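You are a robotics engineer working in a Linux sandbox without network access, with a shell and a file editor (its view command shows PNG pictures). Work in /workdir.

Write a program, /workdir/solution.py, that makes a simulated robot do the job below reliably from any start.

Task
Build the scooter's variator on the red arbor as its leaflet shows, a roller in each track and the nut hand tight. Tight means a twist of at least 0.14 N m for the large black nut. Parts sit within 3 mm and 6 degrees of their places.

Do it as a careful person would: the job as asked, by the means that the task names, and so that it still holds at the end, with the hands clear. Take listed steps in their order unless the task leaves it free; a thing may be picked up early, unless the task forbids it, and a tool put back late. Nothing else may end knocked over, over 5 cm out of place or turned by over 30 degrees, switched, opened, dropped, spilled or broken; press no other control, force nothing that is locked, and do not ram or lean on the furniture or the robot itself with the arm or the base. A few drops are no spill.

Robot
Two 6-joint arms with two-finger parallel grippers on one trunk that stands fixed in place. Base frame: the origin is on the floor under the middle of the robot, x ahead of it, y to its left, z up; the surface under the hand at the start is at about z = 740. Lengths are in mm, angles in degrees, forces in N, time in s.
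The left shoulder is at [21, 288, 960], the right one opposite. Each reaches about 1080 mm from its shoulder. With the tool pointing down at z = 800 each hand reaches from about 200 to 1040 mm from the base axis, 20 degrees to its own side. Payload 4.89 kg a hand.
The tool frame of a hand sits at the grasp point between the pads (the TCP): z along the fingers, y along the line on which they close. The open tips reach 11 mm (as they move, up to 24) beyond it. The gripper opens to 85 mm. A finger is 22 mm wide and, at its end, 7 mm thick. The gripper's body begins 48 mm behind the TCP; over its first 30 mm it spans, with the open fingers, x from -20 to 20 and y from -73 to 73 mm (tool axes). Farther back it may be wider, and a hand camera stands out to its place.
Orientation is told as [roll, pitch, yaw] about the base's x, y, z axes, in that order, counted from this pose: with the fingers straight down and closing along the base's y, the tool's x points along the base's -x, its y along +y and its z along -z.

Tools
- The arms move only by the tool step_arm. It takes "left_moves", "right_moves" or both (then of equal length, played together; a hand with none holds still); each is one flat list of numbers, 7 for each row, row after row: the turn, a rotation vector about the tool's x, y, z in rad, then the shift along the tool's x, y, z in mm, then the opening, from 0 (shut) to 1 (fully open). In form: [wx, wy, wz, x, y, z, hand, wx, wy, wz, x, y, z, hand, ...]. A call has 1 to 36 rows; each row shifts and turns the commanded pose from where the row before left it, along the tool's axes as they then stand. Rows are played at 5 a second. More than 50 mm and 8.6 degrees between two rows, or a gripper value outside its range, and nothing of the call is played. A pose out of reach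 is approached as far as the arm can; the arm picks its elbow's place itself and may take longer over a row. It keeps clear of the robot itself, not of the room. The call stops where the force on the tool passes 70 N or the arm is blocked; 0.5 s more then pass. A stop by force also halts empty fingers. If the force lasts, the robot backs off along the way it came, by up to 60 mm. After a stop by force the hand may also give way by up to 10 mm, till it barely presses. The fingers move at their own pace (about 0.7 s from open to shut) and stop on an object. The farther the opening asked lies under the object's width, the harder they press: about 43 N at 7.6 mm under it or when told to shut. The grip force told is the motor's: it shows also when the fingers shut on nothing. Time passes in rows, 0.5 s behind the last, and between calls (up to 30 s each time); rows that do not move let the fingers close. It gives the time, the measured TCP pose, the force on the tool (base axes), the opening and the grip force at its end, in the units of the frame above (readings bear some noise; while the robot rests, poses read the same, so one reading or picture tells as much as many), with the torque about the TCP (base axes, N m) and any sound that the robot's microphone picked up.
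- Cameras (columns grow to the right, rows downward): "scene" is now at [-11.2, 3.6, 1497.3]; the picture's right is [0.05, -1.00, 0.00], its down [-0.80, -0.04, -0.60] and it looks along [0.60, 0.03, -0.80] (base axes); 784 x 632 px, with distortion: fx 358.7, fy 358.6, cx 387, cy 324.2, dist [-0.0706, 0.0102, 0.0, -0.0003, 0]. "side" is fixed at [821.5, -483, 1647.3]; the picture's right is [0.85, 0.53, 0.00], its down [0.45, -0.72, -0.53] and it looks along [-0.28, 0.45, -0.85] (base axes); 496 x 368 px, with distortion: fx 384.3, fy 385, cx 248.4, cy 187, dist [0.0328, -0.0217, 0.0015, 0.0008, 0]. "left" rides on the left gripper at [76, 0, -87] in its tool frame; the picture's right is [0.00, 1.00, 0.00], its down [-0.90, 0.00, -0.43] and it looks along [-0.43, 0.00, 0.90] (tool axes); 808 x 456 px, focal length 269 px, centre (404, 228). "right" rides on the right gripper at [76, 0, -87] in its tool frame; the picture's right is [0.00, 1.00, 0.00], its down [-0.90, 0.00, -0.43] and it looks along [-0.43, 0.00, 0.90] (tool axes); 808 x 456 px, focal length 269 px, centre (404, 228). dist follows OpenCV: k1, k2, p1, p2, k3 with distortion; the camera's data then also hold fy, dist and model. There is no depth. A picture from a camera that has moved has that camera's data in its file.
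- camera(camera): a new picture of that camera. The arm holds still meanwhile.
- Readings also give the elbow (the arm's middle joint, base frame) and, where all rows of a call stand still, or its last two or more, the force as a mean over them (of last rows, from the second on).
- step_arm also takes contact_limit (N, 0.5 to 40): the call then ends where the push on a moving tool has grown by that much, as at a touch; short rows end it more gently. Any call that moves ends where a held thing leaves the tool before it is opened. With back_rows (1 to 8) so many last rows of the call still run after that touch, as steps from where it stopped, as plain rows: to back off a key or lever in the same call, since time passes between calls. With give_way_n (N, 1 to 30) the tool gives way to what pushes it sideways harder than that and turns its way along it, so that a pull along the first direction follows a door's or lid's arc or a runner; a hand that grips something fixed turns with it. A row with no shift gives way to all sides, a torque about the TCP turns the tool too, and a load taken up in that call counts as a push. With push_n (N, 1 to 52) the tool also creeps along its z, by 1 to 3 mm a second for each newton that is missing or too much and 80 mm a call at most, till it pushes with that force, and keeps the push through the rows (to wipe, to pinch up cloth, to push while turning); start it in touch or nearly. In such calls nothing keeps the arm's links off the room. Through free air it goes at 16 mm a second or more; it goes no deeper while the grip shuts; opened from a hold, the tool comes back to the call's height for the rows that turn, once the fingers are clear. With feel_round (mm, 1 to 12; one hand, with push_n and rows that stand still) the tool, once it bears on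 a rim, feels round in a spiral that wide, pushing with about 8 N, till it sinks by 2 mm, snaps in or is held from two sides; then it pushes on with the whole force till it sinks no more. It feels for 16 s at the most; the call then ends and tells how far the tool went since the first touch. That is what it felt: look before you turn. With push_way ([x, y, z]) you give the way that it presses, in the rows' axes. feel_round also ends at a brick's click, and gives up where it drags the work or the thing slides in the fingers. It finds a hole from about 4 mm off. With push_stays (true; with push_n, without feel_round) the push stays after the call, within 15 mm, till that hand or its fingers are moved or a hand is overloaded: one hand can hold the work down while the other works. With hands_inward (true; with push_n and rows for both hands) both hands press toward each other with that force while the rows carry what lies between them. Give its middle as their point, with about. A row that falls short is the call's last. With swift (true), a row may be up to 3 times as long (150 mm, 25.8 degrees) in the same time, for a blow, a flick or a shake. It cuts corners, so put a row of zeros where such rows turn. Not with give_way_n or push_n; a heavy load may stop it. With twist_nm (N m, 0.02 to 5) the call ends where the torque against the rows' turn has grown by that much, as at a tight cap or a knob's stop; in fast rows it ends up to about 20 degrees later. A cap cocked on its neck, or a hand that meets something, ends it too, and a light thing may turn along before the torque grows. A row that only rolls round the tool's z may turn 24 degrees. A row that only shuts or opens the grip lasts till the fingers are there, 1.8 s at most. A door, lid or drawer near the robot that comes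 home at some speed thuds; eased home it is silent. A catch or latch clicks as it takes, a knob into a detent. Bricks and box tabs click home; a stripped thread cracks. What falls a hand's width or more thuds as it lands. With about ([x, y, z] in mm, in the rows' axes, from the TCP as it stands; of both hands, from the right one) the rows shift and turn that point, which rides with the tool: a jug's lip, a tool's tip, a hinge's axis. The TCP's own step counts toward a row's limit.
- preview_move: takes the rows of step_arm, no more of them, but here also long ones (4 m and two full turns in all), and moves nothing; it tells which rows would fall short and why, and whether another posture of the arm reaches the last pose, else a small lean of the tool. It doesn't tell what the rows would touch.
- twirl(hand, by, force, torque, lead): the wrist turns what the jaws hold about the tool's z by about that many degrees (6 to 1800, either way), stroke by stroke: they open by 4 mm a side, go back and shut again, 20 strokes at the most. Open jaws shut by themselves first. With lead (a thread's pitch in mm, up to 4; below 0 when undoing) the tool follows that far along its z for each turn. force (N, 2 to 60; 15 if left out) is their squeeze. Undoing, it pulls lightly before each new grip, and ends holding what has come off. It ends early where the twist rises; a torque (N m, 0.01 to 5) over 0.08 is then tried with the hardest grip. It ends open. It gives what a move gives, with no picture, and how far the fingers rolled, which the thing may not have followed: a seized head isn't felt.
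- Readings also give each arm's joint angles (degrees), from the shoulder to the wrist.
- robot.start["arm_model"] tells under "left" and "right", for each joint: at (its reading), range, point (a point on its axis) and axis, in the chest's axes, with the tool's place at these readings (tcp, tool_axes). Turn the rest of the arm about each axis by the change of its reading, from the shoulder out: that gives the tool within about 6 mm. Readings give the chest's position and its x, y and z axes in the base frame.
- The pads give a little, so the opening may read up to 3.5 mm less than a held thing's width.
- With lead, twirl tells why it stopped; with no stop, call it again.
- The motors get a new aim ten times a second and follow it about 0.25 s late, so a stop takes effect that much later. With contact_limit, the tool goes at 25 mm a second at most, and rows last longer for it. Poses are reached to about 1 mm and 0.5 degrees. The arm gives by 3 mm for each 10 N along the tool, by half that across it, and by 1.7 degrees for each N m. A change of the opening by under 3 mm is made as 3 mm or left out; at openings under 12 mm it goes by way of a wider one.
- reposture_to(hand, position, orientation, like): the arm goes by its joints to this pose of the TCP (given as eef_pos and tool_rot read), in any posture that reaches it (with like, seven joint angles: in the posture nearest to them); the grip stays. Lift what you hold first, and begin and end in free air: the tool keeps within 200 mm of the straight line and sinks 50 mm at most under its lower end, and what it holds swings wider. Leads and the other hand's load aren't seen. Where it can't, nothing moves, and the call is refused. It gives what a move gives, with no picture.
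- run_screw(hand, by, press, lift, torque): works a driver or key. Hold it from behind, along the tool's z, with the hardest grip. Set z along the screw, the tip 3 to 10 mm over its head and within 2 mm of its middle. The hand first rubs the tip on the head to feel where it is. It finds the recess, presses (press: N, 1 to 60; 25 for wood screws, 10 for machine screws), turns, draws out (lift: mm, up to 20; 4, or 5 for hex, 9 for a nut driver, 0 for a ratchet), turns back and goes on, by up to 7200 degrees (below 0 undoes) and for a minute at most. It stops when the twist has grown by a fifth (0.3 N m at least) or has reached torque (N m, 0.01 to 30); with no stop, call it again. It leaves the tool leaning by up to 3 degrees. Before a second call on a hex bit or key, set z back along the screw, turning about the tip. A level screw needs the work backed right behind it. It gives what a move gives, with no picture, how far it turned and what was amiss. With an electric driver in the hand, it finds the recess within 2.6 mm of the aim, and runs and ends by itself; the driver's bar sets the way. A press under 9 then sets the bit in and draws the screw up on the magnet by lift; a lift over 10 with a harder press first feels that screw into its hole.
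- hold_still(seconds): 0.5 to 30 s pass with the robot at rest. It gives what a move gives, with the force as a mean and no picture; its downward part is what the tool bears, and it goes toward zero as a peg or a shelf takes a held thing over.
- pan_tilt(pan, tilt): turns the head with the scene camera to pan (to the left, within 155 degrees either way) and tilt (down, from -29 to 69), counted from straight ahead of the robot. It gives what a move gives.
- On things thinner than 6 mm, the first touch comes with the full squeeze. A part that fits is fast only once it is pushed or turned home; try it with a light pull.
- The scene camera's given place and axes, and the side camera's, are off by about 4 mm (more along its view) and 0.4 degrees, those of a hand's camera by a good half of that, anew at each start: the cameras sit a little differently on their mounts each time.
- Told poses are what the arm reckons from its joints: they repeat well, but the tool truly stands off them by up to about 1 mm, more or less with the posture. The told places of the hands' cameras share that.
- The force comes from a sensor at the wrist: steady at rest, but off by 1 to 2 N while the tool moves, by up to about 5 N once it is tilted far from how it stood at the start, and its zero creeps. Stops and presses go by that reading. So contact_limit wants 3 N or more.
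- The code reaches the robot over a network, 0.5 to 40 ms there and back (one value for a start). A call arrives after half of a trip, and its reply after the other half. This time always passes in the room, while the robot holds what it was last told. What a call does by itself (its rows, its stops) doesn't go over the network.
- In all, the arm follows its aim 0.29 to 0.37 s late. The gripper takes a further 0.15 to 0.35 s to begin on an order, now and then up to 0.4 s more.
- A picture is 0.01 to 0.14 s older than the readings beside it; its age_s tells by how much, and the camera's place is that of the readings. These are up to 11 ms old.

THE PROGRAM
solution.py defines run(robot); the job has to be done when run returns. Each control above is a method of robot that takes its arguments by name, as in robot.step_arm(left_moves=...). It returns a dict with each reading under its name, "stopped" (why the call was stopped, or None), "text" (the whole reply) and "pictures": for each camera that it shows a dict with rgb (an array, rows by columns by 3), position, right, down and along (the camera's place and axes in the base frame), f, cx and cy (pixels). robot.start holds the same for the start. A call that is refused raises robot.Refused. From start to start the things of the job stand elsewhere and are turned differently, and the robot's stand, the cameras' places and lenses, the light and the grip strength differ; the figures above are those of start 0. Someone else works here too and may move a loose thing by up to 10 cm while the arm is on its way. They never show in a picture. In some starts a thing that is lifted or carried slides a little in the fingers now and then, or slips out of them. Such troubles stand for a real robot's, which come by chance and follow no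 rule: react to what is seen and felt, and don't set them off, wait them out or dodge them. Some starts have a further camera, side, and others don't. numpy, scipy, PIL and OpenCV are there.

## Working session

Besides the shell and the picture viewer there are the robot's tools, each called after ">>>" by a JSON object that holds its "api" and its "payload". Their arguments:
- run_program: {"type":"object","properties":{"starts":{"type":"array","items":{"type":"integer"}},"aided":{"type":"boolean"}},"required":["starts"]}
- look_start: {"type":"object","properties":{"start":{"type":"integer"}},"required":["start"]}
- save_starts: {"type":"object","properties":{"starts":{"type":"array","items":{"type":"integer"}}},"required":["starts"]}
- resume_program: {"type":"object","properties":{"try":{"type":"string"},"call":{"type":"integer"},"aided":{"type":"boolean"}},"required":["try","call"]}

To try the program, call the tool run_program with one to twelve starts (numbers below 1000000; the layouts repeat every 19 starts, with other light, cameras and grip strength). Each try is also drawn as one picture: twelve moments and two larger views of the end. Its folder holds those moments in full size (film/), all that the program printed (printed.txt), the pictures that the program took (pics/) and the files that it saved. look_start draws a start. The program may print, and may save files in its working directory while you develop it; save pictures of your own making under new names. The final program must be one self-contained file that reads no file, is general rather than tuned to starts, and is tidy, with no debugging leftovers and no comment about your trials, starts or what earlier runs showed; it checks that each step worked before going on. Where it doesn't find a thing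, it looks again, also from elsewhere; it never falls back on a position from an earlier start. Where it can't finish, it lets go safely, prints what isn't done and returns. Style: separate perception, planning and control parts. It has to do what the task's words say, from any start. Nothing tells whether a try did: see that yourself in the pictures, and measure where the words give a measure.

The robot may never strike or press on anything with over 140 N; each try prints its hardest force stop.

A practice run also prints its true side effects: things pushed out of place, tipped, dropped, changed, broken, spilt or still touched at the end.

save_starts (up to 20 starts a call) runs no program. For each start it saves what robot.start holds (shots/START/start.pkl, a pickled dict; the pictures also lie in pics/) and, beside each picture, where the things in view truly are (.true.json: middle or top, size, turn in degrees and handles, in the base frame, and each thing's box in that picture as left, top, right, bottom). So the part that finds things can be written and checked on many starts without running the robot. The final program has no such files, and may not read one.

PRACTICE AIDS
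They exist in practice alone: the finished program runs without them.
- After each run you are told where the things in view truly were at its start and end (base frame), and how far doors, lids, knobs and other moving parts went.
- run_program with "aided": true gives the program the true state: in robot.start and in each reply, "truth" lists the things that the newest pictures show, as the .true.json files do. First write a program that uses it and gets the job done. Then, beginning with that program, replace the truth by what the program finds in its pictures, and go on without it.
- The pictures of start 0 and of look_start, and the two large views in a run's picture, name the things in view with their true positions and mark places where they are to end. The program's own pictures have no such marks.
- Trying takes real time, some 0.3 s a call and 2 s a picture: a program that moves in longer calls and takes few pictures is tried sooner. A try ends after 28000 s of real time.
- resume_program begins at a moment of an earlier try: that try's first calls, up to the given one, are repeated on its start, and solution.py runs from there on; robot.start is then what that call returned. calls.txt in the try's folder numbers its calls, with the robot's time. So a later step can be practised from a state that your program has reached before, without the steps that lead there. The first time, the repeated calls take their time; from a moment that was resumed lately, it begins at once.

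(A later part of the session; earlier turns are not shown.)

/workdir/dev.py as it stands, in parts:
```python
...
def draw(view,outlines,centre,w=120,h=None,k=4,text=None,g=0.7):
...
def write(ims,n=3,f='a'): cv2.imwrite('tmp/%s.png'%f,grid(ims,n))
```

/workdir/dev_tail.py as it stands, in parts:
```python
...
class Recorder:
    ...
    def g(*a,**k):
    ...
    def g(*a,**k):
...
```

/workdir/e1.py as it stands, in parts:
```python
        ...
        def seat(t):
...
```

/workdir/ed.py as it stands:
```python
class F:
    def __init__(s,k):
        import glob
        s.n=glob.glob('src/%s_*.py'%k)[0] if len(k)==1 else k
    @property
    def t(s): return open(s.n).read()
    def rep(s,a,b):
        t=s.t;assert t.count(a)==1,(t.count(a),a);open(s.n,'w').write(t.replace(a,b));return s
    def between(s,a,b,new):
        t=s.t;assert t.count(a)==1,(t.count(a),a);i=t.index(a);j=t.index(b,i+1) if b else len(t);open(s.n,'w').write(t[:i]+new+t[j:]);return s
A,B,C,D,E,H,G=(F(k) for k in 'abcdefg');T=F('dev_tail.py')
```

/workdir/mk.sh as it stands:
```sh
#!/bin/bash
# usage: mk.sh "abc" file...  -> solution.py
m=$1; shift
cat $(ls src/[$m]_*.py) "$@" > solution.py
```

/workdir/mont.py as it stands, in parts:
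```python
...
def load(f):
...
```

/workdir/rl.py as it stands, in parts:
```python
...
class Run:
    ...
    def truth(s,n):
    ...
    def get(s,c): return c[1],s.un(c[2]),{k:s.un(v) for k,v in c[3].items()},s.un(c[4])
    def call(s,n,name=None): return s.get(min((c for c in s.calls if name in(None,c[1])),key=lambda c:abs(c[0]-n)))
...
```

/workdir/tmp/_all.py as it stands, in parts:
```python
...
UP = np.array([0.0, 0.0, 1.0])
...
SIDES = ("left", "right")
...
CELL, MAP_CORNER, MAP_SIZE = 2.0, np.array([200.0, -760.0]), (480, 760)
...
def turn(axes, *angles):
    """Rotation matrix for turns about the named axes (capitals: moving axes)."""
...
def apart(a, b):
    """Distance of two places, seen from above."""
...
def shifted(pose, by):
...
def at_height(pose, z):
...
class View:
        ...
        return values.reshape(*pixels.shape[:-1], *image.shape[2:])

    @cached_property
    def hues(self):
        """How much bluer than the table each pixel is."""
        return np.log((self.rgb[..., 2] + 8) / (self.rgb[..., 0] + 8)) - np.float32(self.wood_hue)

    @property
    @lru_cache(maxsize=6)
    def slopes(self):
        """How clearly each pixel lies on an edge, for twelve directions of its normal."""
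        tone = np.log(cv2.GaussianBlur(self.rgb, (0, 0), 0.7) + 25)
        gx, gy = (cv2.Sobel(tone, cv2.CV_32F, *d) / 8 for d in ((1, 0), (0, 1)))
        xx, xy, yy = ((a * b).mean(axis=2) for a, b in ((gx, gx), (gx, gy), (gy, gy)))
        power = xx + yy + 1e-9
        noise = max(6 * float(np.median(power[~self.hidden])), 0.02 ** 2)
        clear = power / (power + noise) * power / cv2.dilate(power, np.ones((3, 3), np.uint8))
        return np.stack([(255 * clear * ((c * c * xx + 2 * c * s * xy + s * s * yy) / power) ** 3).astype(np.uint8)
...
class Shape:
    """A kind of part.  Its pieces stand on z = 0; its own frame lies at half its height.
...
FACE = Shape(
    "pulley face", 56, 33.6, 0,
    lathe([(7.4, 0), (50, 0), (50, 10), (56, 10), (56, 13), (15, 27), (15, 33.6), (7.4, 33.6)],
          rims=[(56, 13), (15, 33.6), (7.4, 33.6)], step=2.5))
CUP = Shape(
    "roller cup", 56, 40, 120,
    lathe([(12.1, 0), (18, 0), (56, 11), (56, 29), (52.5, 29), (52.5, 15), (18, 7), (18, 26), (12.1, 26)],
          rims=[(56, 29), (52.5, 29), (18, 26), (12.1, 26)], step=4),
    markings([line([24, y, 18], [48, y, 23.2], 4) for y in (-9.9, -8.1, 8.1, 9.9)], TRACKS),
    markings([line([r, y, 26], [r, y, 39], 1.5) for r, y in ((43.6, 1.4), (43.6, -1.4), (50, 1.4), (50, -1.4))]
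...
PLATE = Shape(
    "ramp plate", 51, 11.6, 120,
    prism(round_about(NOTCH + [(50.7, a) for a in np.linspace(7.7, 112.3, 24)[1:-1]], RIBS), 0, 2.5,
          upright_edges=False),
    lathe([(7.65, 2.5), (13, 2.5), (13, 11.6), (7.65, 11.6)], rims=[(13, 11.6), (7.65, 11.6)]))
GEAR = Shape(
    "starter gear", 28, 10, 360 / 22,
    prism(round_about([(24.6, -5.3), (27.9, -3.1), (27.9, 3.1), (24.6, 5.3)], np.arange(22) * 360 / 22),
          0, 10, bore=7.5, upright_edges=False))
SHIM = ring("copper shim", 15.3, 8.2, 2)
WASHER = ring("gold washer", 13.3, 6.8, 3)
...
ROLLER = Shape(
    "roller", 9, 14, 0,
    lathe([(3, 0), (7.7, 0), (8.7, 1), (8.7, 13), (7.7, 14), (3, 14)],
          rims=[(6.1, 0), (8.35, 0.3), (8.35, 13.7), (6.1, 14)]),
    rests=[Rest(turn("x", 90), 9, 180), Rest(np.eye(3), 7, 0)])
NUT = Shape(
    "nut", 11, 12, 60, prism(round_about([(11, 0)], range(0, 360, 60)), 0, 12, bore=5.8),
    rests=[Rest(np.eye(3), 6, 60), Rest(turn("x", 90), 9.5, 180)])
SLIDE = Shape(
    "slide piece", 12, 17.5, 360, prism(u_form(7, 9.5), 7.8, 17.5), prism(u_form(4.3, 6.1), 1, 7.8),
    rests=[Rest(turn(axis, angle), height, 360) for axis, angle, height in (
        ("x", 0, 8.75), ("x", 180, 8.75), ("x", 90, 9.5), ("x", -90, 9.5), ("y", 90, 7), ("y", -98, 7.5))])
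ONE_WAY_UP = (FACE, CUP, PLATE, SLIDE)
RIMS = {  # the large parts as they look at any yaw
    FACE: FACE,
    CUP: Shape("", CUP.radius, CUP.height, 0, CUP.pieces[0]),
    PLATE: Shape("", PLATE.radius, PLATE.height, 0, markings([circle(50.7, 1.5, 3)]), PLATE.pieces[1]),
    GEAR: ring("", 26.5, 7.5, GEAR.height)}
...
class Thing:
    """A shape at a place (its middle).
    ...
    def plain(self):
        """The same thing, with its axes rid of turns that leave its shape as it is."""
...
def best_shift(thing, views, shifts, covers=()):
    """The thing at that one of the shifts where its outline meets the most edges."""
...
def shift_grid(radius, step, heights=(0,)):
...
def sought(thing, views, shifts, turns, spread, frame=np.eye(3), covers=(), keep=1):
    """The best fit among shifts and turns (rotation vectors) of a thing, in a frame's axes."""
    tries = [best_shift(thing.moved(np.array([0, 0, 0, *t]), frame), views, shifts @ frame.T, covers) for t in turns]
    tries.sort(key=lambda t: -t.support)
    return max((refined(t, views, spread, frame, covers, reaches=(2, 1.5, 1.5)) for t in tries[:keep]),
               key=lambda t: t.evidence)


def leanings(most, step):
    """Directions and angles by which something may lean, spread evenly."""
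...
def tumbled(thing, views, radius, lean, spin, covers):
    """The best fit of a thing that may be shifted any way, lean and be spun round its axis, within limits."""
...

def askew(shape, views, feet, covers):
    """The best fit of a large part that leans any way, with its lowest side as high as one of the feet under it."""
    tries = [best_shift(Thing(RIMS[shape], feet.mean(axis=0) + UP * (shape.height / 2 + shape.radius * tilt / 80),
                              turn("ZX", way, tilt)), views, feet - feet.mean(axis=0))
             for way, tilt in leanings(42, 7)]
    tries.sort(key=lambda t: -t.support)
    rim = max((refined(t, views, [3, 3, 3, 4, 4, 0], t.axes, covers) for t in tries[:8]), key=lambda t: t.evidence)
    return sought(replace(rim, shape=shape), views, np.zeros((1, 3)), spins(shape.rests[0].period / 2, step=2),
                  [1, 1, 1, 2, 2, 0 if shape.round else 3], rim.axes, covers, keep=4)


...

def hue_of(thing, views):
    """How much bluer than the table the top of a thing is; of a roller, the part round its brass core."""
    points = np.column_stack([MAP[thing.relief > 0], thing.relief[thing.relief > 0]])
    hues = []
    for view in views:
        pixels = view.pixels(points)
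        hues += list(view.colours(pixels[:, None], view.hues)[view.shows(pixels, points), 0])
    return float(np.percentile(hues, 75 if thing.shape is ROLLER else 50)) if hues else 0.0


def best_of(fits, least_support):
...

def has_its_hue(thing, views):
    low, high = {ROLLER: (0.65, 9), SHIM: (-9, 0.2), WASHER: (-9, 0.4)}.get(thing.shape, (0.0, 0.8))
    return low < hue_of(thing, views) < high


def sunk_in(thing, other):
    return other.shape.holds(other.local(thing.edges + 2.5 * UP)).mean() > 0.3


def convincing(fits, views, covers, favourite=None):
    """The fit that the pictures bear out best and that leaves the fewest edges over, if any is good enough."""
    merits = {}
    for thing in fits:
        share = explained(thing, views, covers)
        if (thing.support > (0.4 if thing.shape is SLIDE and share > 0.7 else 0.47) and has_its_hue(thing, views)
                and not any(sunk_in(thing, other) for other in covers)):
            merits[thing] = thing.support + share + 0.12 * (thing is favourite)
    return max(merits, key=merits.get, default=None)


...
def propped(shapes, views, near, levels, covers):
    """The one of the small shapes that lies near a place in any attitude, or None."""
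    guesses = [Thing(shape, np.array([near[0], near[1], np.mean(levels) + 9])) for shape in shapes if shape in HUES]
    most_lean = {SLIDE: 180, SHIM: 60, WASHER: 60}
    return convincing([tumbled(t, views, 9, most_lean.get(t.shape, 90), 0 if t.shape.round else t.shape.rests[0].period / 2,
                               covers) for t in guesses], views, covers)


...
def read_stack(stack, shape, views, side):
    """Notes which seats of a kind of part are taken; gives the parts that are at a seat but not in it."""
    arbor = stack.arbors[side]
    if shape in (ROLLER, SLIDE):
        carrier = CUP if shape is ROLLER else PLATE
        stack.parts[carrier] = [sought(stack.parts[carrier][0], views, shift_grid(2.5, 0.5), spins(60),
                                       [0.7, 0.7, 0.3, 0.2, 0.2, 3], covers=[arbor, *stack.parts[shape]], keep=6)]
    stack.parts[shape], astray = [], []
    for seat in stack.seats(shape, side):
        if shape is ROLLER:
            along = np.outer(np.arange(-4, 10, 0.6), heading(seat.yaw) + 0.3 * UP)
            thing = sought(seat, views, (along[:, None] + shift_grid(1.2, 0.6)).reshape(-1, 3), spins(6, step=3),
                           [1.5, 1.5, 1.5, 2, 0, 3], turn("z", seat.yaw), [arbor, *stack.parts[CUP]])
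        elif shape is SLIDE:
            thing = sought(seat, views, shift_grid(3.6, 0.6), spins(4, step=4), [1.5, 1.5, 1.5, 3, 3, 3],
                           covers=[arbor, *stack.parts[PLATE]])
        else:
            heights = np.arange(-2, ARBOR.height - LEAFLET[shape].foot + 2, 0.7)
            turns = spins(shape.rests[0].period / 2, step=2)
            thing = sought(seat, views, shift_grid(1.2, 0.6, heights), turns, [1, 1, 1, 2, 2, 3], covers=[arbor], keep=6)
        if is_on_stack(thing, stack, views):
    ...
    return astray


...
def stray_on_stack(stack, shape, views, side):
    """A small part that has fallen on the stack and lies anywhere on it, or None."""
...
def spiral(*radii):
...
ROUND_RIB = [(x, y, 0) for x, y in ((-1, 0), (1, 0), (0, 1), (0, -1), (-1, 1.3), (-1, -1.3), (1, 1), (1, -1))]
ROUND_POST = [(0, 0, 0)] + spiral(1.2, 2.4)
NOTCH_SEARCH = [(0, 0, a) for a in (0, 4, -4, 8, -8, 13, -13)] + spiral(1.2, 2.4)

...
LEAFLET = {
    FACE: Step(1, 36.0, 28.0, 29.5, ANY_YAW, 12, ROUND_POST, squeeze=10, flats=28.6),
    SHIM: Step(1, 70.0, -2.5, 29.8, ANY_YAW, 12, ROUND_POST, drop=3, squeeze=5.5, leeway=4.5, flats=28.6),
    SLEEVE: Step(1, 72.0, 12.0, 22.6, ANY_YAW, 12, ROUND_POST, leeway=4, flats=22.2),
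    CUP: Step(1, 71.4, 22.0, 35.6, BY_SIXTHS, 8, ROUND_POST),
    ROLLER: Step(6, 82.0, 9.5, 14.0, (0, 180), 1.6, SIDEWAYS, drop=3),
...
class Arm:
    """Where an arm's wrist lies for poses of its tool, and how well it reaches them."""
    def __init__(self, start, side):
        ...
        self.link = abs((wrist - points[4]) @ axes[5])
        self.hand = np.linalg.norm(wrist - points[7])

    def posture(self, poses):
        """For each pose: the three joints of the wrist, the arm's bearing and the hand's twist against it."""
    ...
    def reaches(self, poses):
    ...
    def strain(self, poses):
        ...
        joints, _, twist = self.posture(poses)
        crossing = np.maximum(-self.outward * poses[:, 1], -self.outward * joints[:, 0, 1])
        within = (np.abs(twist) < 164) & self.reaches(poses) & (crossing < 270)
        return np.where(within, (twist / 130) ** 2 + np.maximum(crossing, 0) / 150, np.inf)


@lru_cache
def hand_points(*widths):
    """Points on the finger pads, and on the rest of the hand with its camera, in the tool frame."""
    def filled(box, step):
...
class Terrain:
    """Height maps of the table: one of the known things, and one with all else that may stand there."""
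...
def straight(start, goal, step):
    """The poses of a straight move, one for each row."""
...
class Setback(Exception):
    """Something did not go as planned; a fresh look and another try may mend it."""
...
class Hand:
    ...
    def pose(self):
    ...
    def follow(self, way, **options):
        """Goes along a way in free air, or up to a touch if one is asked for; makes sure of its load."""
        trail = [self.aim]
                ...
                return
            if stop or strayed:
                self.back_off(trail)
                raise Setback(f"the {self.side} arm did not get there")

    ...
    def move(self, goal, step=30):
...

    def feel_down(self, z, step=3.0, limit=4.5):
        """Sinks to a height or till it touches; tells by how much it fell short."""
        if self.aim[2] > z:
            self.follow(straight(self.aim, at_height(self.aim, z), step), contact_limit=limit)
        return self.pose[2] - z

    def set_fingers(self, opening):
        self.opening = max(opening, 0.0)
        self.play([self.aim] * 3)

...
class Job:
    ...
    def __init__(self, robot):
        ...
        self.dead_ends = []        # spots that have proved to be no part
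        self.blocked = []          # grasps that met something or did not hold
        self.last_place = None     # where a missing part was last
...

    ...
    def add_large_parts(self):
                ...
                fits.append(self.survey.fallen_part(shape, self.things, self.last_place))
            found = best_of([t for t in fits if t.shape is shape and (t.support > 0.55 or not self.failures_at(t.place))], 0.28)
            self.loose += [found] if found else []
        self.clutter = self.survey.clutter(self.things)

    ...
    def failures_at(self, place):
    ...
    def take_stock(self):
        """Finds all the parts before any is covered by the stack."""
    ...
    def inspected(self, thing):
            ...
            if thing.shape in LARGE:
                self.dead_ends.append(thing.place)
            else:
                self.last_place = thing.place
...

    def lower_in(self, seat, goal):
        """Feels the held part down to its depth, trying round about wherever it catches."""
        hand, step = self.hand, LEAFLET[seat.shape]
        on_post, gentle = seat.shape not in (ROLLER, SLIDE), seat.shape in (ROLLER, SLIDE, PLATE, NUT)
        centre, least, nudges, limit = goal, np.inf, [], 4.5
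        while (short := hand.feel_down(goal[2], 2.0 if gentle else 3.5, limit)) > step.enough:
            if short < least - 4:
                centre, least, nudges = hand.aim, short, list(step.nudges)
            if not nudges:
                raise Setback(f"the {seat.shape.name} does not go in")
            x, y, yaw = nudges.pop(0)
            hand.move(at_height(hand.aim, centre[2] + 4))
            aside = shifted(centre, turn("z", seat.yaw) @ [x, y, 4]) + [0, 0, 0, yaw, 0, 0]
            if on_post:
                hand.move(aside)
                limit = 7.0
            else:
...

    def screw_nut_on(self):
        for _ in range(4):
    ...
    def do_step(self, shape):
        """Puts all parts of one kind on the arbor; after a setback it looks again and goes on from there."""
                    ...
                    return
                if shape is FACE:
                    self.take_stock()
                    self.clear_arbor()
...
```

```bash
cd /workdir; cat > tmp/e.py <<'E'
from ed import *
E.rep('''        self.hand = np.linalg.norm(wrist - points[7])
''','''        self.hand = np.linalg.norm(wrist - points[7])
        self.unreached = []
''')
E.between('''        crossing = np.maximum(''','''@lru_cache
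def hand_points''','''        crossing = np.maximum(-self.outward * poses[:, 1],
                              -self.outward * joints[:, 0, 1] + np.maximum(330 - joints[:, 0, 0], 0))
        within = (np.abs(twist) < 164) & self.reaches(poses) & (crossing < 270)
        failures = sum((np.abs(poses - pose) < [40, 40, 100, 25, 25, 25]).all(axis=1) for pose in self.unreached)
        return np.where(within, (twist / 130) ** 2 + np.maximum(crossing, 0) / 150 + 8 * failures, np.inf)


''')
H.rep('''            if stop or strayed:
''','''            if stop or strayed:
                self.arm.unreached.append(way[-1])
''')
H.between('''    def feel_down(''','''    def set_fingers''','''    def feel_down(self, z, step=3.0, limit=4.5):
        """Sinks to a height or till it touches, making sure of an early touch; tells by how much it fell short."""
        for push, left in ((limit, 0.0), (limit + 2.5, 6.0)):
            if self.aim[2] > z + left:
                self.follow(straight(self.aim, at_height(self.aim, z), step), contact_limit=push)
        return self.pose[2] - z

''')
E.rep("ROUND_POST = [(0, 0, 0)] + spiral(1.2, 2.4)\nNOTCH_SEARCH = [(0, 0, a) for a in (0, 4, -4, 8, -8, 13, -13)] + spiral(1.2, 2.4)","ROUND_POST = spiral(1.2, 2.4)\nNOTCH_SEARCH = [(0, 0, a) for a in (4, -4, 8, -8, 13, -13)] + ROUND_POST")
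G.between('''    def lower_in''','''    def screw_nut_on''','''    def lower_in(self, seat, goal):
        """Feels the held part down to its depth, trying round about wherever it catches."""
        hand, step = self.hand, LEAFLET[seat.shape]
        centre, least, nudges = goal, np.inf, []
        pace = 2.0 if seat.shape in (ROLLER, SLIDE, PLATE, NUT) else 3.5
        go_aside = hand.line_up if seat.shape in (ROLLER, SLIDE) else hand.move
        while (short := hand.feel_down(goal[2], pace)) > step.enough:
            if short < least - 4:
                centre, least, nudges = hand.aim, short, list(step.nudges)
            if not nudges:
                raise Setback(f"the {seat.shape.name} does not go in")
            x, y, yaw = nudges.pop(0)
            hand.move(at_height(hand.aim, centre[2] + 4))
            go_aside(shifted(centre, turn("z", seat.yaw) @ [x, y, 4]) + [0, 0, 0, yaw, 0, 0])

''')
C.between('''def hue_of(''','''    points = np.column''','''def hue_of(thing, views, percentile):
    """How much bluer than the table the top of a thing is."""
''')
C.rep("75 if thing.shape is ROLLER else 50","percentile")
D.between('''def has_its_hue''','''def sunk_in''','''def has_its_hue(thing, views):
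    """Whether a thing has its colour: a roller round its brass core, the plate also over the rollers."""
    low, high, percentile = {ROLLER: (0.65, 9, 75), SHIM: (-9, 0.2, 50), WASHER: (-9, 0.4, 50),
                             PLATE: (0.0, 0.95, 90)}.get(thing.shape, (0.0, 0.8, 50))
    return low < hue_of(thing, views, percentile) < high


''')
G.rep('''            found = best_of([t for t in fits if t.shape is shape and (t.support > 0.55 or not self.failures_at(t.place))], 0.28)
''','''            found = best_of([t for t in fits if t.shape is shape
                             and (t.support > 0.55 or all(apart(t.place, p) > 8 for p in self.mistaken))], 0.28)
''')
G.rep("                self.dead_ends.append(thing.place)\n            else","                self.mistaken = [*self.mistaken[-1:], thing.place]\n            else")
G.rep('''        self.blocked = [] ''','''        self.mistaken = []         # the last places at which a large part was not found on a close look
        self.blocked = [] ''')
G.rep('''                if shape is FACE:
                    self.take_stock()''','''                if shape is PLATE and setbacks:
                    self.unchecked = True
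                    self.do_step(ROLLER)
                if shape is FACE:
                    self.take_stock()''')
# rings
C.between('''RIMS = {''','''    CUP: Shape(""''','''RIMS = {  # how parts look at any yaw
''')
C.between('''def askew(''','''    tries.sort(key=lambda t: -t.support)
    rim =''','''def askew(shape, views, feet, covers):
    """The best fit of a disc or ring that leans any way, with its lowest side as high as one of the feet under it."""
    middle = feet.mean(axis=0)
    tries = [best_shift(Thing(RIMS.get(shape, shape), middle + UP * (shape.height / 2 + shape.radius * tilt / 80),
                              turn("ZX", way, tilt)), views, feet - middle)
             for way, tilt in leanings(42, 7 if shape.radius > 20 else 14)]
''')
D.rep('''    elif shape is SLIDE:
        fits += [tumbled(replace(seat''','''    elif shape in (GEAR, WASHER):
        fits.append(askew(shape, views, base + shift_grid(50, 1.3, np.arange(102, 116, 2.5)), covers))
    elif shape is SLIDE:
        fits += [tumbled(replace(seat''')
D.rep("most_lean = {SLIDE: 180, SHIM: 60, WASHER: 60}","most_lean = {SLIDE: 180, SHIM: 45, WASHER: 45}")
D.between('''        if (thing.support > (0.4 if''','''            merits[thing] =''','''        least = 0.4 if thing.shape is SLIDE and share > 0.7 else 0.6 if thing.shape.height < 4 and thing.lean > 40 else 0.47
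        if thing.support > least and has_its_hue(thing, views) and not any(sunk_in(thing, other) for other in covers):
''')
E
PYTHONPATH=. python3 tmp/e.py; grep -n "hue_of" src/*.py | wc -l
cat > t32.py <<'E'
from rl import *
R=Run('026_start11');_,a,kw,res=R.call(1527,'stray_on_stack');t0=time.time()
t=stray_on_stack(*a);print(t and (t.place,t.lean,t.support),time.time()-t0)
if t:
    ter=Terrain(a[0].things,np.zeros(MAP_SIZE,np.float32));arms=[Arm(R.start,s) for s in SIDES]
    for f in(mounting_grasps,moving_grasps):
        print([(g.side,g.pose.round().tolist(),round(g.width),round(g.opening),round(float(g.cost),1)) for g in f(t.plain(),arms,ter)[:2]])
R=Run('026_start4');_,a,kw,res=R.call(1051,'recognised');print([ (t['centre'],t['tilt']) for t in R.truth(1051) if 'slide' in t['name']],a[2],kw['former'].lean,kw['former'].support)
write([draw(v,[],a[2],110) for v in a[1]],2)
print([l for l in open(R.dir+'/trace.txt') if 'examine [[67' in l and '-27' in l])
E
python3 t32.py
```

```text
2
(array([681.65776572, -53.18023298, 852.59246481]), 40.76958123415572, 0.578912319644839) 14.639408588409424
[]
[('right', [695.0, -59.0, 878.0, -26.0, 50.0, 0.0], 27, 41, 25.5), ('right', [693.0, -63.0, 878.0, -41.0, 50.0, 0.0], 26, 40, 25.7)]
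[] [ 672.49539062 -278.96220152  758.50887145] 0.06312823562912805 0.5861040068201193
['#150   examine [[674.0, -278.0]] -> <piece [672.5, -279.0, 758.5] y143.1 l0.1 s0.59 ~ide piece[0.5, 0.0, -0.5] y144 t0> \n', '#1051   examine [[672.5, -279.0, 758.5]] -> None \n']
```

View /workdir/tmp/a.png

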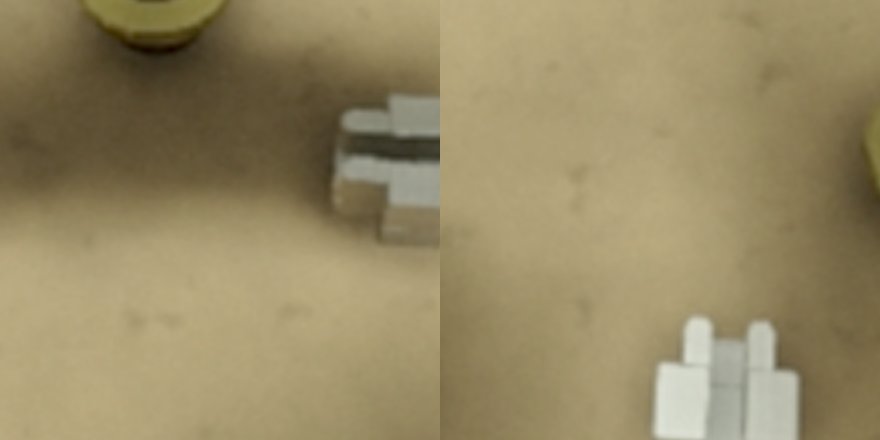

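```bash
cd /workdir; cat mv.py; cat > t33.py <<'E'
# history of things near a place:  t33.py RUN name x y
import sys,pickle,numpy as np
start,log,_=pickle.load(open('runs/%s/log.pkl'%sys.argv[1],'rb'));p=np.array(sys.argv[3:5],float);last=None;ln=0
for n,(name,kw,r) in enumerate(log):
    for t in r.get('truth') or []:
        if sys.argv[2] in t['name'] and np.linalg.norm(t['centre'][:2]-p)<50:
            s=(t['centre'],t['tilt'])
            if s!=last: print(ln,'->',n+1,s)
            last=s;ln=n+1
E
python3 t33.py 026_start4 slide 672 -279; grep "DROP" runs/026_start4/trace.txt
```

```text
import sys,pickle,glob,numpy as np
for d in sorted(sum((glob.glob('runs/%s*'%a) for a in sys.argv[1:]),[])):
    start,log,calls=pickle.load(open(d+'/log.pkl','rb'))
    if 'truth' not in start: continue
    known=[(t['name'],np.array(t['centre'])) for t in start['truth']];held=False
    for n,(name,kw,r) in enumerate(log,1):
        if name!='camera':
            last=r
            if max(r['left_grip_force'],r['right_grip_force'])>5: break
            continue
        for t in r.get('truth') or []:
            if not any(k==t['name'] and np.linalg.norm(c-t['centre'])<8 for k,c in known):
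                print(d[5:],n,last['clock'],t['name'],t['centre'],t['tilt'],'hands',last['left_eef_pos'],last['right_eef_pos']);known.append((t['name'],np.array(t['centre'])))
print([(t['name'],t['size']) for t in start['truth'] if 'shim' in t['name']])
0 -> 5 ([672.0, -279.0, 759.0], 0)
606 -> 614 ([682.0, -306.0, 757.0], 90)
#193 DROP pulley face 8 [600.4, -1.3, 939.8, -26.2, 0.4, 0.1]
#360 DROP drive sleeve 3 [564.9, 19.9, 931.1, 27.9, 0.0, -0.1]
#527 DROP roller 5 [572.9, -17.8, 924.7, 34.0, -0.3, -0.3]
#609 DROP roller 2 [591.9, -227.4, 854.9, 6.6, -0.2, -0.2]
#989 DROP ramp plate 7 [599.3, -0.1, 923.3, 28.9, 0.4, 0.4]
#1024 DROP slide piece 9 [680.8, -12.5, 893.8, -54.6, 0.4, 0.0]
```

```bash
cd /workdir; ./mk.sh a-g dev_tail.py; python3 -c "import solution"
```

```text
(no output)
```

>>> {"api": "run_program", "payload": {"starts": [100,101,102,103,104,105,106,107,108,109], "aided": true}}

```text
start 100: the program ran to its end; ended at 1564 s after 934 calls; force stops 0; side effects: none; picture: runs/027_start100/film.png
truly, at the start (base frame, mm): vaned pulley face middle [520.0, 131.0, 757.0], turned -91.0 degrees; ribbed roller cup middle [669.0, 312.0, 760.0], turned 69.0 degrees; notched ramp plate middle [682.0, 165.0, 746.0], turned 170.0 degrees; starter gear middle [848.0, 300.0, 745.0], turned 83.0 degrees; wide copper shim middle [733.0, -165.0, 760.0], turned -93.0 degrees; steel drive sleeve middle [614.0, 18.0, 765.0], turned 45.0 degrees; gold washer middle [728.0, -268.0, 760.0], turned -93.0 degrees; blue roller weight middle [555.0, -162.0, 759.0], turned -3.0 degrees; blue roller weight middle [552.0, -232.0, 759.0], turned -3.0 degrees; blue roller weight middle [549.0, -302.0, 759.0], turned -3.0 degrees; blue roller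 weight middle [605.0, -165.0, 759.0], turned -3.0 degrees; blue roller weight middle [602.0, -234.0, 759.0], turned -3.0 degrees; blue roller weight middle [599.0, -304.0, 759.0], turned -3.0 degrees; cream slide piece middle [487.0, -53.0, 749.0], turned -92.0 degrees; cream slide piece middle [807.0, -270.0, 749.0], turned 88.0 degrees; cream slide piece middle [605.0, -32.0, 759.0], turned -114.0 degrees
truly, at the end (base frame, mm): vaned pulley face middle [635.0, -11.0, 793.0], turned -91.0 degrees; ribbed roller cup middle [635.0, -11.0, 831.0], turned 25.0 degrees; notched ramp plate middle [635.0, -11.0, 847.0], turned 144.0 degrees; starter gear middle [635.0, -11.0, 858.0], turned 56.0 degrees; wide copper shim middle [635.0, -11.0, 810.0], turned -84.0 degrees; steel drive sleeve middle [635.0, -11.0, 826.0], turned 51.0 degrees; gold washer middle [634.0, -11.0, 864.0], turned -133.0 degrees; blue roller weight middle [661.0, 1.0, 831.0], turned 25.0 degrees; blue roller weight middle [633.0, -40.0, 831.0], turned -95.0 degrees; blue roller weight middle [637.0, 18.0, 831.0], turned 85.0 degrees; blue roller weight middle [609.0, -23.0, 831.0], turned -155.0 degrees; blue roller weight middle [659.0, -27.0, 831.0], turned -35.0 degrees; blue roller weight middle [611.0, 5.0, 831.0], turned 144.0 degrees; cream slide piece middle [660.0, 24.0, 846.0], turned 55.0 degrees; cream slide piece middle [654.0, -50.0, 846.0], turned -65.0 degrees; cream slide piece middle [593.0, -7.0, 846.0], turned 175.0 degrees
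The variator is built and its nut is hand tight.
calls 934 real 2171 cpu 127 {'ste': 1525, 'cam': 143, 'twi': 230} setbacks 2

start 101: the program ran to its end; ended at 1317 s after 733 calls; force stops 0; side effects: none; picture: runs/027_start101/film.png
truly, at the start (base frame, mm): vaned pulley face middle [494.0, 177.0, 757.0], turned 58.0 degrees; ribbed roller cup middle [576.0, 410.0, 760.0], turned 77.0 degrees; notched ramp plate middle [689.0, 164.0, 746.0], turned 65.0 degrees; starter gear middle [859.0, 334.0, 745.0], turned -28.0 degrees; wide copper shim middle [699.0, -145.0, 760.0], turned -93.0 degrees; steel drive sleeve middle [662.0, -41.0, 755.0], turned 121.0 degrees; gold washer middle [694.0, -248.0, 760.0], turned -93.0 degrees; blue roller weight middle [522.0, -140.0, 759.0], turned -3.0 degrees; blue roller weight middle [518.0, -210.0, 759.0], turned -3.0 degrees; blue roller weight middle [514.0, -280.0, 759.0], turned -3.0 degrees; blue roller weight middle [572.0, -143.0, 759.0], turned -3.0 degrees; blue roller weight middle [568.0, -213.0, 759.0], turned -3.0 degrees; blue roller weight middle [564.0, -283.0, 759.0], turned -3.0 degrees; cream slide piece middle [438.0, 6.0, 749.0], turned -176.0 degrees; cream slide piece middle [725.0, -8.0, 749.0], turned 125.0 degrees; cream slide piece middle [749.0, -61.0, 749.0], turned 22.0 degrees
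truly, at the end (base frame, mm): vaned pulley face middle [579.0, 35.0, 793.0], turned 48.0 degrees; ribbed roller cup middle [579.0, 35.0, 831.0], turned 30.0 degrees; notched ramp plate middle [579.0, 35.0, 847.0], turned 29.0 degrees; starter gear middle [578.0, 35.0, 858.0], turned -54.0 degrees; wide copper shim middle [578.0, 35.0, 810.0], turned -83.0 degrees; steel drive sleeve middle [578.0, 35.0, 826.0], turned 142.0 degrees; gold washer middle [578.0, 35.0, 864.0], turned -129.0 degrees; blue roller weight middle [578.0, 6.0, 831.0], turned -90.0 degrees; blue roller weight middle [604.0, 20.0, 831.0], turned -30.0 degrees; blue roller weight middle [579.0, 64.0, 831.0], turned 90.0 degrees; blue roller weight middle [553.0, 21.0, 831.0], turned -150.0 degrees; blue roller weight middle [604.0, 50.0, 831.0], turned 30.0 degrees; blue roller weight middle [554.0, 49.0, 831.0], turned 150.0 degrees; cream slide piece middle [537.0, 35.0, 846.0], turned 180.0 degrees; cream slide piece middle [601.0, 72.0, 846.0], turned 60.0 degrees; cream slide piece middle [601.0, -3.0, 846.0], turned -62.0 degrees
The variator is built and its nut is hand tight.
calls 733 real 1891 cpu 85 {'ste': 1317, 'cam': 110, 'twi': 261} setbacks 0

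start 102: the program ran to its end; ended at 1650 s after 914 calls; force stops 0; side effects: none; picture: runs/027_start102/film.png
truly, at the start (base frame, mm): vaned pulley face middle [430.0, 72.0, 757.0], turned -50.0 degrees; ribbed roller cup middle [526.0, 415.0, 760.0], turned 86.0 degrees; notched ramp plate middle [731.0, 112.0, 746.0], turned 150.0 degrees; starter gear middle [688.0, 312.0, 745.0], turned -5.0 degrees; wide copper shim middle [730.0, -184.0, 760.0], turned -94.0 degrees; steel drive sleeve middle [413.0, -230.0, 755.0], turned 70.0 degrees; gold washer middle [722.0, -287.0, 760.0], turned -94.0 degrees; blue roller weight middle [553.0, -175.0, 759.0], turned -4.0 degrees; blue roller weight middle [547.0, -245.0, 759.0], turned -4.0 degrees; blue roller weight middle [542.0, -315.0, 759.0], turned -4.0 degrees; blue roller weight middle [603.0, -179.0, 759.0], turned -4.0 degrees; blue roller weight middle [597.0, -249.0, 759.0], turned -4.0 degrees; blue roller weight middle [592.0, -319.0, 759.0], turned -4.0 degrees; cream slide piece middle [576.0, 27.0, 759.0], turned -90.0 degrees; cream slide piece middle [731.0, -108.0, 749.0], turned 103.0 degrees; cream slide piece middle [744.0, -16.0, 749.0], turned 133.0 degrees
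truly, at the end (base frame, mm): vaned pulley face middle [599.0, 2.0, 793.0], turned -47.0 degrees; ribbed roller cup middle [599.0, 2.0, 831.0], turned 26.0 degrees; notched ramp plate middle [599.0, 2.0, 847.0], turned 145.0 degrees; starter gear middle [598.0, 3.0, 858.0], turned -33.0 degrees; wide copper shim middle [599.0, 2.0, 810.0], turned -84.0 degrees; steel drive sleeve middle [599.0, 2.0, 826.0], turned 95.0 degrees; gold washer middle [598.0, 3.0, 864.0], turned -90.0 degrees; blue roller weight middle [625.0, 16.0, 831.0], turned 26.0 degrees; blue roller weight middle [597.0, -27.0, 831.0], turned -94.0 degrees; blue roller weight middle [601.0, 31.0, 831.0], turned 86.0 degrees; blue roller weight middle [573.0, -10.0, 831.0], turned -154.0 degrees; blue roller weight middle [623.0, -14.0, 831.0], turned -34.0 degrees; blue roller weight middle [575.0, 18.0, 831.0], turned 146.0 degrees; cream slide piece middle [618.0, -37.0, 846.0], turned -64.0 degrees; cream slide piece middle [623.0, 37.0, 846.0], turned 55.0 degrees; cream slide piece middle [556.0, 6.0, 846.0], turned 175.0 degrees
The variator is built and its nut is hand tight.
calls 914 real 2344 cpu 162 {'ste': 1657, 'cam': 138, 'twi': 248} setbacks 3

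start 103: the program ran to its end; ended at 2181 s after 1230 calls; force stops 0; side effects: none; picture: runs/027_start103/film.png
truly, at the start (base frame, mm): vaned pulley face middle [557.0, 226.0, 757.0], turned 11.0 degrees; ribbed roller cup middle [604.0, 403.0, 760.0], turned 159.0 degrees; notched ramp plate middle [720.0, 236.0, 746.0], turned -9.0 degrees; starter gear middle [775.0, 116.0, 745.0], turned -180.0 degrees; wide copper shim middle [674.0, -74.0, 760.0], turned -85.0 degrees; steel drive sleeve middle [692.0, -281.0, 751.0], turned 6.0 degrees; gold washer middle [683.0, -176.0, 760.0], turned -85.0 degrees; blue roller weight middle [498.0, -95.0, 759.0], turned 5.0 degrees; blue roller weight middle [504.0, -165.0, 759.0], turned 5.0 degrees; blue roller weight middle [510.0, -234.0, 759.0], turned 5.0 degrees; blue roller weight middle [547.0, -90.0, 759.0], turned 5.0 degrees; blue roller weight middle [554.0, -160.0, 759.0], turned 5.0 degrees; blue roller weight middle [560.0, -230.0, 759.0], turned 5.0 degrees; cream slide piece middle [680.0, 92.0, 759.0], turned -119.0 degrees; cream slide piece middle [489.0, -125.0, 759.0], turned -175.0 degrees; cream slide piece middle [755.0, 38.0, 749.0], turned 133.0 degrees
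truly, at the end (base frame, mm): vaned pulley face middle [643.0, 66.0, 793.0], turned 5.0 degrees; ribbed roller cup middle [644.0, 66.0, 831.0], turned 135.0 degrees; notched ramp plate middle [644.0, 66.0, 847.0], turned 15.0 degrees; starter gear middle [644.0, 66.0, 858.0], turned -177.0 degrees; wide copper shim middle [643.0, 66.0, 810.0], turned -85.0 degrees; steel drive sleeve middle [644.0, 66.0, 826.0], turned -170.0 degrees; gold washer middle [643.0, 65.0, 864.0], turned -33.0 degrees; blue roller weight middle [623.0, 86.0, 831.0], turned 135.0 degrees; blue roller weight middle [652.0, 94.0, 831.0], turned 75.0 degrees; blue roller weight middle [672.0, 73.0, 831.0], turned 16.0 degrees; blue roller weight middle [665.0, 46.0, 831.0], turned -45.0 degrees; blue roller weight middle [638.0, 38.0, 831.0], turned -105.0 degrees; blue roller weight middle [617.0, 58.0, 831.0], turned -165.0 degrees; cream slide piece middle [655.0, 25.0, 846.0], turned -74.0 degrees; cream slide piece middle [674.0, 96.0, 846.0], turned 45.0 degrees; cream slide piece middle [603.0, 77.0, 846.0], turned 166.0 degrees
The variator is built and its nut is hand tight.
calls 1230 real 2854 cpu 159 {'ste': 2140, 'cam': 197, 'twi': 222} setbacks 4

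start 104: the program ran to its end; ended at 1363 s after 771 calls; force stops 0; side effects: none; picture: runs/027_start104/film.png
truly, at the start (base frame, mm): vaned pulley face middle [442.0, 91.0, 757.0], turned 124.0 degrees; ribbed roller cup middle [555.0, 283.0, 760.0], turned 56.0 degrees; notched ramp plate middle [743.0, 114.0, 746.0], turned -170.0 degrees; starter gear middle [829.0, 277.0, 745.0], turned 73.0 degrees; wide copper shim middle [709.0, -158.0, 760.0], turned -95.0 degrees; steel drive sleeve middle [379.0, -184.0, 755.0], turned -43.0 degrees; gold washer middle [700.0, -260.0, 760.0], turned -95.0 degrees; blue roller weight middle [531.0, -147.0, 759.0], turned -5.0 degrees; blue roller weight middle [525.0, -217.0, 759.0], turned -5.0 degrees; blue roller weight middle [519.0, -287.0, 759.0], turned -5.0 degrees; blue roller weight middle [581.0, -152.0, 759.0], turned -5.0 degrees; blue roller weight middle [575.0, -221.0, 759.0], turned -5.0 degrees; blue roller weight middle [569.0, -291.0, 759.0], turned -5.0 degrees; cream slide piece middle [674.0, 109.0, 749.0], turned 94.0 degrees; cream slide piece middle [766.0, -107.0, 749.0], turned -119.0 degrees; cream slide piece middle [490.0, -61.0, 749.0], turned -141.0 degrees
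truly, at the end (base frame, mm): vaned pulley face middle [605.0, 14.0, 793.0], turned 93.0 degrees; ribbed roller cup middle [605.0, 15.0, 831.0], turned 27.0 degrees; notched ramp plate middle [605.0, 15.0, 847.0], turned 146.0 degrees; starter gear middle [605.0, 14.0, 858.0], turned 49.0 degrees; wide copper shim middle [606.0, 14.0, 810.0], turned -87.0 degrees; steel drive sleeve middle [605.0, 15.0, 826.0], turned -44.0 degrees; gold washer middle [605.0, 15.0, 864.0], turned 2.0 degrees; blue roller weight middle [630.0, 28.0, 831.0], turned 26.0 degrees; blue roller weight middle [629.0, -1.0, 831.0], turned -33.0 degrees; blue roller weight middle [580.0, 31.0, 831.0], turned 142.0 degrees; blue roller weight middle [578.0, 2.0, 831.0], turned -153.0 degrees; blue roller weight middle [602.0, -14.0, 831.0], turned -93.0 degrees; blue roller weight middle [607.0, 43.0, 831.0], turned 86.0 degrees; cream slide piece middle [624.0, -24.0, 846.0], turned -65.0 degrees; cream slide piece middle [629.0, 51.0, 846.0], turned 57.0 degrees; cream slide piece middle [562.0, 17.0, 846.0], turned 176.0 degrees
The variator is built and its nut is hand tight.
calls 771 real 1934 cpu 91 {'ste': 1362, 'cam': 113, 'twi': 259} setbacks 1

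start 105: the program ran to its end; ended at 894 s after 539 calls; force stops 4, the hardest at 114 N; side effects: none; picture: runs/027_start105/film.png
truly, at the start (base frame, mm): vaned pulley face middle [737.0, 57.0, 757.0], turned 114.0 degrees; ribbed roller cup middle [469.0, 366.0, 760.0], turned 67.0 degrees; notched ramp plate middle [399.0, 107.0, 746.0], turned 23.0 degrees; starter gear middle [810.0, 319.0, 745.0], turned 135.0 degrees; wide copper shim middle [753.0, -130.0, 760.0], turned -87.0 degrees; steel drive sleeve middle [902.0, -204.0, 755.0], turned 61.0 degrees; gold washer middle [759.0, -233.0, 760.0], turned -87.0 degrees; blue roller weight middle [576.0, -146.0, 759.0], turned 3.0 degrees; blue roller weight middle [580.0, -216.0, 759.0], turned 3.0 degrees; blue roller weight middle [584.0, -285.0, 759.0], turned 3.0 degrees; blue roller weight middle [626.0, -143.0, 759.0], turned 3.0 degrees; blue roller weight middle [630.0, -213.0, 759.0], turned 3.0 degrees; blue roller weight middle [634.0, -282.0, 759.0], turned 3.0 degrees; cream slide piece middle [837.0, -211.0, 749.0], turned 177.0 degrees; cream slide piece middle [411.0, -25.0, 749.0], turned -133.0 degrees; cream slide piece middle [726.0, -282.0, 759.0], turned 169.0 degrees
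truly, at the end (base frame, mm): 
Stopped: the right arm did not get there
Not done: pulley face, copper shim, drive sleeve, roller cup, roller, ramp plate, slide piece, starter gear, gold washer, nut, tightening the nut
calls 539 real 1259 cpu 180 {'ste': 820, 'cam': 99} setbacks 9

start 106: the program ran to its end; ended at 3398 s after 2081 calls; force stops 0; side effects: none; picture: runs/027_start106/film.png
truly, at the start (base frame, mm): vaned pulley face middle [587.0, 147.0, 757.0], turned 143.0 degrees; ribbed roller cup middle [659.0, 353.0, 760.0], turned 150.0 degrees; notched ramp plate middle [737.0, 206.0, 746.0], turned -88.0 degrees; starter gear middle [810.0, 370.0, 745.0], turned 69.0 degrees; wide copper shim middle [757.0, -174.0, 760.0], turned -78.0 degrees; steel drive sleeve middle [795.0, -73.0, 755.0], turned 139.0 degrees; gold washer middle [778.0, -275.0, 760.0], turned -78.0 degrees; blue roller weight middle [584.0, -214.0, 759.0], turned 12.0 degrees; blue roller weight middle [598.0, -283.0, 759.0], turned 12.0 degrees; blue roller weight middle [612.0, -352.0, 759.0], turned 12.0 degrees; blue roller weight middle [633.0, -204.0, 759.0], turned 12.0 degrees; blue roller weight middle [647.0, -273.0, 759.0], turned 12.0 degrees; blue roller weight middle [661.0, -342.0, 759.0], turned 12.0 degrees; cream slide piece middle [621.0, -67.0, 759.0], turned -18.0 degrees; cream slide piece middle [749.0, 95.0, 749.0], turned 83.0 degrees; cream slide piece middle [550.0, -117.0, 749.0], turned 144.0 degrees
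truly, at the end (base frame, mm): vaned pulley face middle [665.0, -19.0, 793.0], turned 134.0 degrees; ribbed roller cup middle [666.0, -19.0, 831.0], turned 161.0 degrees; notched ramp plate middle [665.0, -19.0, 847.0], turned -78.0 degrees; starter gear middle [810.0, 370.0, 745.0], turned 69.0 degrees; wide copper shim middle [665.0, -19.0, 811.0], turned -41.0 degrees; steel drive sleeve middle [666.0, -19.0, 826.0], turned 141.0 degrees; gold washer middle [778.0, -275.0, 760.0], turned -78.0 degrees; blue roller weight middle [645.0, -38.0, 831.0], turned -139.0 degrees; blue roller weight middle [638.0, -9.0, 831.0], turned 152.0 degrees; blue roller weight middle [660.0, 10.0, 831.0], turned 102.0 degrees; blue roller weight middle [688.0, 1.0, 831.0], turned 42.0 degrees; blue roller weight middle [694.0, -28.0, 831.0], turned -19.0 degrees; blue roller weight middle [671.0, -47.0, 831.0], turned -79.0 degrees; cream slide piece middle [807.0, 33.0, 747.0], turned -7.0 degrees; cream slide piece middle [623.0, -27.0, 846.0], turned -168.0 degrees; cream slide piece middle [550.0, -117.0, 749.0], turned 144.0 degrees
Stopped: the slide piece could not be set ready
Not done: slide piece, starter gear, gold washer, nut, tightening the nut
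calls 2081 real 4651 cpu 494 {'ste': 3648, 'cam': 272} setbacks 12

start 107: the program ran to its end; ended at 1332 s after 742 calls; force stops 0; side effects: none; picture: runs/027_start107/film.png
truly, at the start (base frame, mm): vaned pulley face middle [501.0, 128.0, 757.0], turned 132.0 degrees; ribbed roller cup middle [635.0, 450.0, 760.0], turned 96.0 degrees; notched ramp plate middle [782.0, 237.0, 746.0], turned 20.0 degrees; starter gear middle [651.0, 237.0, 745.0], turned 13.0 degrees; wide copper shim middle [774.0, -69.0, 760.0], turned -92.0 degrees; steel drive sleeve middle [801.0, 132.0, 755.0], turned 50.0 degrees; gold washer middle [770.0, -172.0, 760.0], turned -92.0 degrees; blue roller weight middle [596.0, -68.0, 759.0], turned -2.0 degrees; blue roller weight middle [594.0, -138.0, 759.0], turned -2.0 degrees; blue roller weight middle [591.0, -208.0, 759.0], turned -2.0 degrees; blue roller weight middle [646.0, -70.0, 759.0], turned -2.0 degrees; blue roller weight middle [644.0, -140.0, 759.0], turned -2.0 degrees; blue roller weight middle [641.0, -210.0, 759.0], turned -2.0 degrees; cream slide piece middle [893.0, -202.0, 749.0], turned 16.0 degrees; cream slide piece middle [482.0, -199.0, 749.0], turned 107.0 degrees; cream slide piece middle [791.0, 72.0, 749.0], turned 89.0 degrees
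truly, at the end (base frame, mm): vaned pulley face middle [683.0, 92.0, 793.0], turned 143.0 degrees; ribbed roller cup middle [683.0, 91.0, 831.0], turned 31.0 degrees; notched ramp plate middle [683.0, 91.0, 847.0], turned 31.0 degrees; starter gear middle [683.0, 90.0, 858.0], turned 4.0 degrees; wide copper shim middle [682.0, 91.0, 810.0], turned -82.0 degrees; steel drive sleeve middle [683.0, 91.0, 826.0], turned 52.0 degrees; gold washer middle [683.0, 91.0, 864.0], turned -132.0 degrees; blue roller weight middle [658.0, 104.0, 831.0], turned 151.0 degrees; blue roller weight middle [684.0, 62.0, 831.0], turned -89.0 degrees; blue roller weight middle [682.0, 120.0, 831.0], turned 92.0 degrees; blue roller weight middle [708.0, 76.0, 831.0], turned -29.0 degrees; blue roller weight middle [658.0, 76.0, 831.0], turned -149.0 degrees; blue roller weight middle [708.0, 106.0, 831.0], turned 32.0 degrees; cream slide piece middle [704.0, 129.0, 846.0], turned 62.0 degrees; cream slide piece middle [706.0, 54.0, 846.0], turned -59.0 degrees; cream slide piece middle [641.0, 90.0, 846.0], turned -179.0 degrees
The variator is built and its nut is hand tight.
calls 742 real 1883 cpu 90 {'ste': 1288, 'cam': 119, 'twi': 255} setbacks 0

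start 108: the program ran to its end; ended at 1710 s after 1024 calls; force stops 0; side effects: none; picture: runs/027_start108/film.png
truly, at the start (base frame, mm): vaned pulley face middle [571.0, 137.0, 757.0], turned -179.0 degrees; ribbed roller cup middle [549.0, 324.0, 760.0], turned -120.0 degrees; notched ramp plate middle [753.0, -2.0, 746.0], turned -173.0 degrees; starter gear middle [712.0, 212.0, 745.0], turned -75.0 degrees; wide copper shim middle [764.0, -189.0, 760.0], turned -86.0 degrees; steel drive sleeve middle [533.0, -93.0, 751.0], turned -86.0 degrees; gold washer middle [771.0, -292.0, 760.0], turned -86.0 degrees; blue roller weight middle [587.0, -206.0, 759.0], turned 4.0 degrees; blue roller weight middle [592.0, -276.0, 759.0], turned 4.0 degrees; blue roller weight middle [597.0, -346.0, 759.0], turned 4.0 degrees; blue roller weight middle [637.0, -203.0, 759.0], turned 4.0 degrees; blue roller weight middle [642.0, -272.0, 759.0], turned 4.0 degrees; blue roller weight middle [647.0, -342.0, 759.0], turned 4.0 degrees; cream slide piece middle [603.0, -230.0, 759.0], turned 4.0 degrees; cream slide piece middle [864.0, -313.0, 749.0], turned 111.0 degrees; cream slide piece middle [529.0, -380.0, 749.0], turned 156.0 degrees
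truly, at the end (base frame, mm): vaned pulley face middle [627.0, -38.0, 793.0], turned 177.0 degrees; ribbed roller cup middle [627.0, -39.0, 831.0], turned 157.0 degrees; notched ramp plate middle [626.0, -38.0, 847.0], turned 156.0 degrees; starter gear middle [626.0, -38.0, 858.0], turned -99.0 degrees; wide copper shim middle [627.0, -38.0, 810.0], turned -87.0 degrees; steel drive sleeve middle [627.0, -38.0, 826.0], turned -42.0 degrees; gold washer middle [626.0, -38.0, 864.0], turned -45.0 degrees; blue roller weight middle [604.0, -55.0, 831.0], turned -143.0 degrees; blue roller weight middle [600.0, -28.0, 831.0], turned 157.0 degrees; blue roller weight middle [631.0, -67.0, 831.0], turned -82.0 degrees; blue roller weight middle [650.0, -21.0, 831.0], turned 37.0 degrees; blue roller weight middle [654.0, -50.0, 831.0], turned -23.0 degrees; blue roller weight middle [623.0, -10.0, 831.0], turned 97.0 degrees; cream slide piece middle [584.0, -44.0, 845.0], turned -174.0 degrees; cream slide piece middle [644.0, 1.0, 846.0], turned 68.0 degrees; cream slide piece middle [652.0, -73.0, 846.0], turned -53.0 degrees
The variator is built and its nut is hand tight.
calls 1024 real 2396 cpu 118 {'ste': 1730, 'cam': 166, 'twi': 263} setbacks 3

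start 109: the program ran to its end; ended at 1508 s after 824 calls; force stops 0; side effects: none; picture: runs/027_start109/film.png
truly, at the start (base frame, mm): vaned pulley face middle [490.0, 132.0, 757.0], turned 77.0 degrees; ribbed roller cup middle [830.0, 437.0, 760.0], turned 16.0 degrees; notched ramp plate middle [742.0, 261.0, 746.0], turned -100.0 degrees; starter gear middle [604.0, 253.0, 745.0], turned 111.0 degrees; wide copper shim middle [797.0, -33.0, 760.0], turned -83.0 degrees; steel drive sleeve middle [560.0, -170.0, 755.0], turned 112.0 degrees; gold washer middle [809.0, -135.0, 760.0], turned -83.0 degrees; blue roller weight middle [621.0, -59.0, 759.0], turned 7.0 degrees; blue roller weight middle [630.0, -129.0, 759.0], turned 7.0 degrees; blue roller weight middle [638.0, -198.0, 759.0], turned 7.0 degrees; blue roller weight middle [671.0, -53.0, 759.0], turned 7.0 degrees; blue roller weight middle [679.0, -123.0, 759.0], turned 7.0 degrees; blue roller weight middle [688.0, -192.0, 759.0], turned 7.0 degrees; cream slide piece middle [709.0, 251.0, 750.0], turned -41.0 degrees; cream slide piece middle [746.0, 16.0, 749.0], turned 160.0 degrees; cream slide piece middle [913.0, -162.0, 749.0], turned -163.0 degrees
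truly, at the end (base frame, mm): vaned pulley face middle [652.0, 111.0, 793.0], turned 55.0 degrees; ribbed roller cup middle [652.0, 111.0, 831.0], turned 41.0 degrees; notched ramp plate middle [652.0, 110.0, 847.0], turned -79.0 degrees; starter gear middle [651.0, 110.0, 858.0], turned 104.0 degrees; wide copper shim middle [652.0, 111.0, 810.0], turned -80.0 degrees; steel drive sleeve middle [651.0, 111.0, 826.0], turned 136.0 degrees; gold washer middle [652.0, 110.0, 864.0], turned -122.0 degrees; blue roller weight middle [624.0, 120.0, 831.0], turned 161.0 degrees; blue roller weight middle [657.0, 82.0, 831.0], turned -79.0 degrees; blue roller weight middle [646.0, 139.0, 831.0], turned 101.0 degrees; blue roller weight middle [679.0, 101.0, 831.0], turned -19.0 degrees; blue roller weight middle [630.0, 91.0, 831.0], turned -139.0 degrees; blue roller weight middle [674.0, 129.0, 831.0], turned 41.0 degrees; cream slide piece middle [666.0, 151.0, 846.0], turned 72.0 degrees; cream slide piece middle [680.0, 78.0, 846.0], turned -48.0 degrees; cream slide piece middle [610.0, 102.0, 846.0], turned -168.0 degrees
The variator is built and its nut is hand tight.
calls 824 real 2124 cpu 118 {'ste': 1490, 'cam': 129, 'twi': 249} setbacks 1
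```

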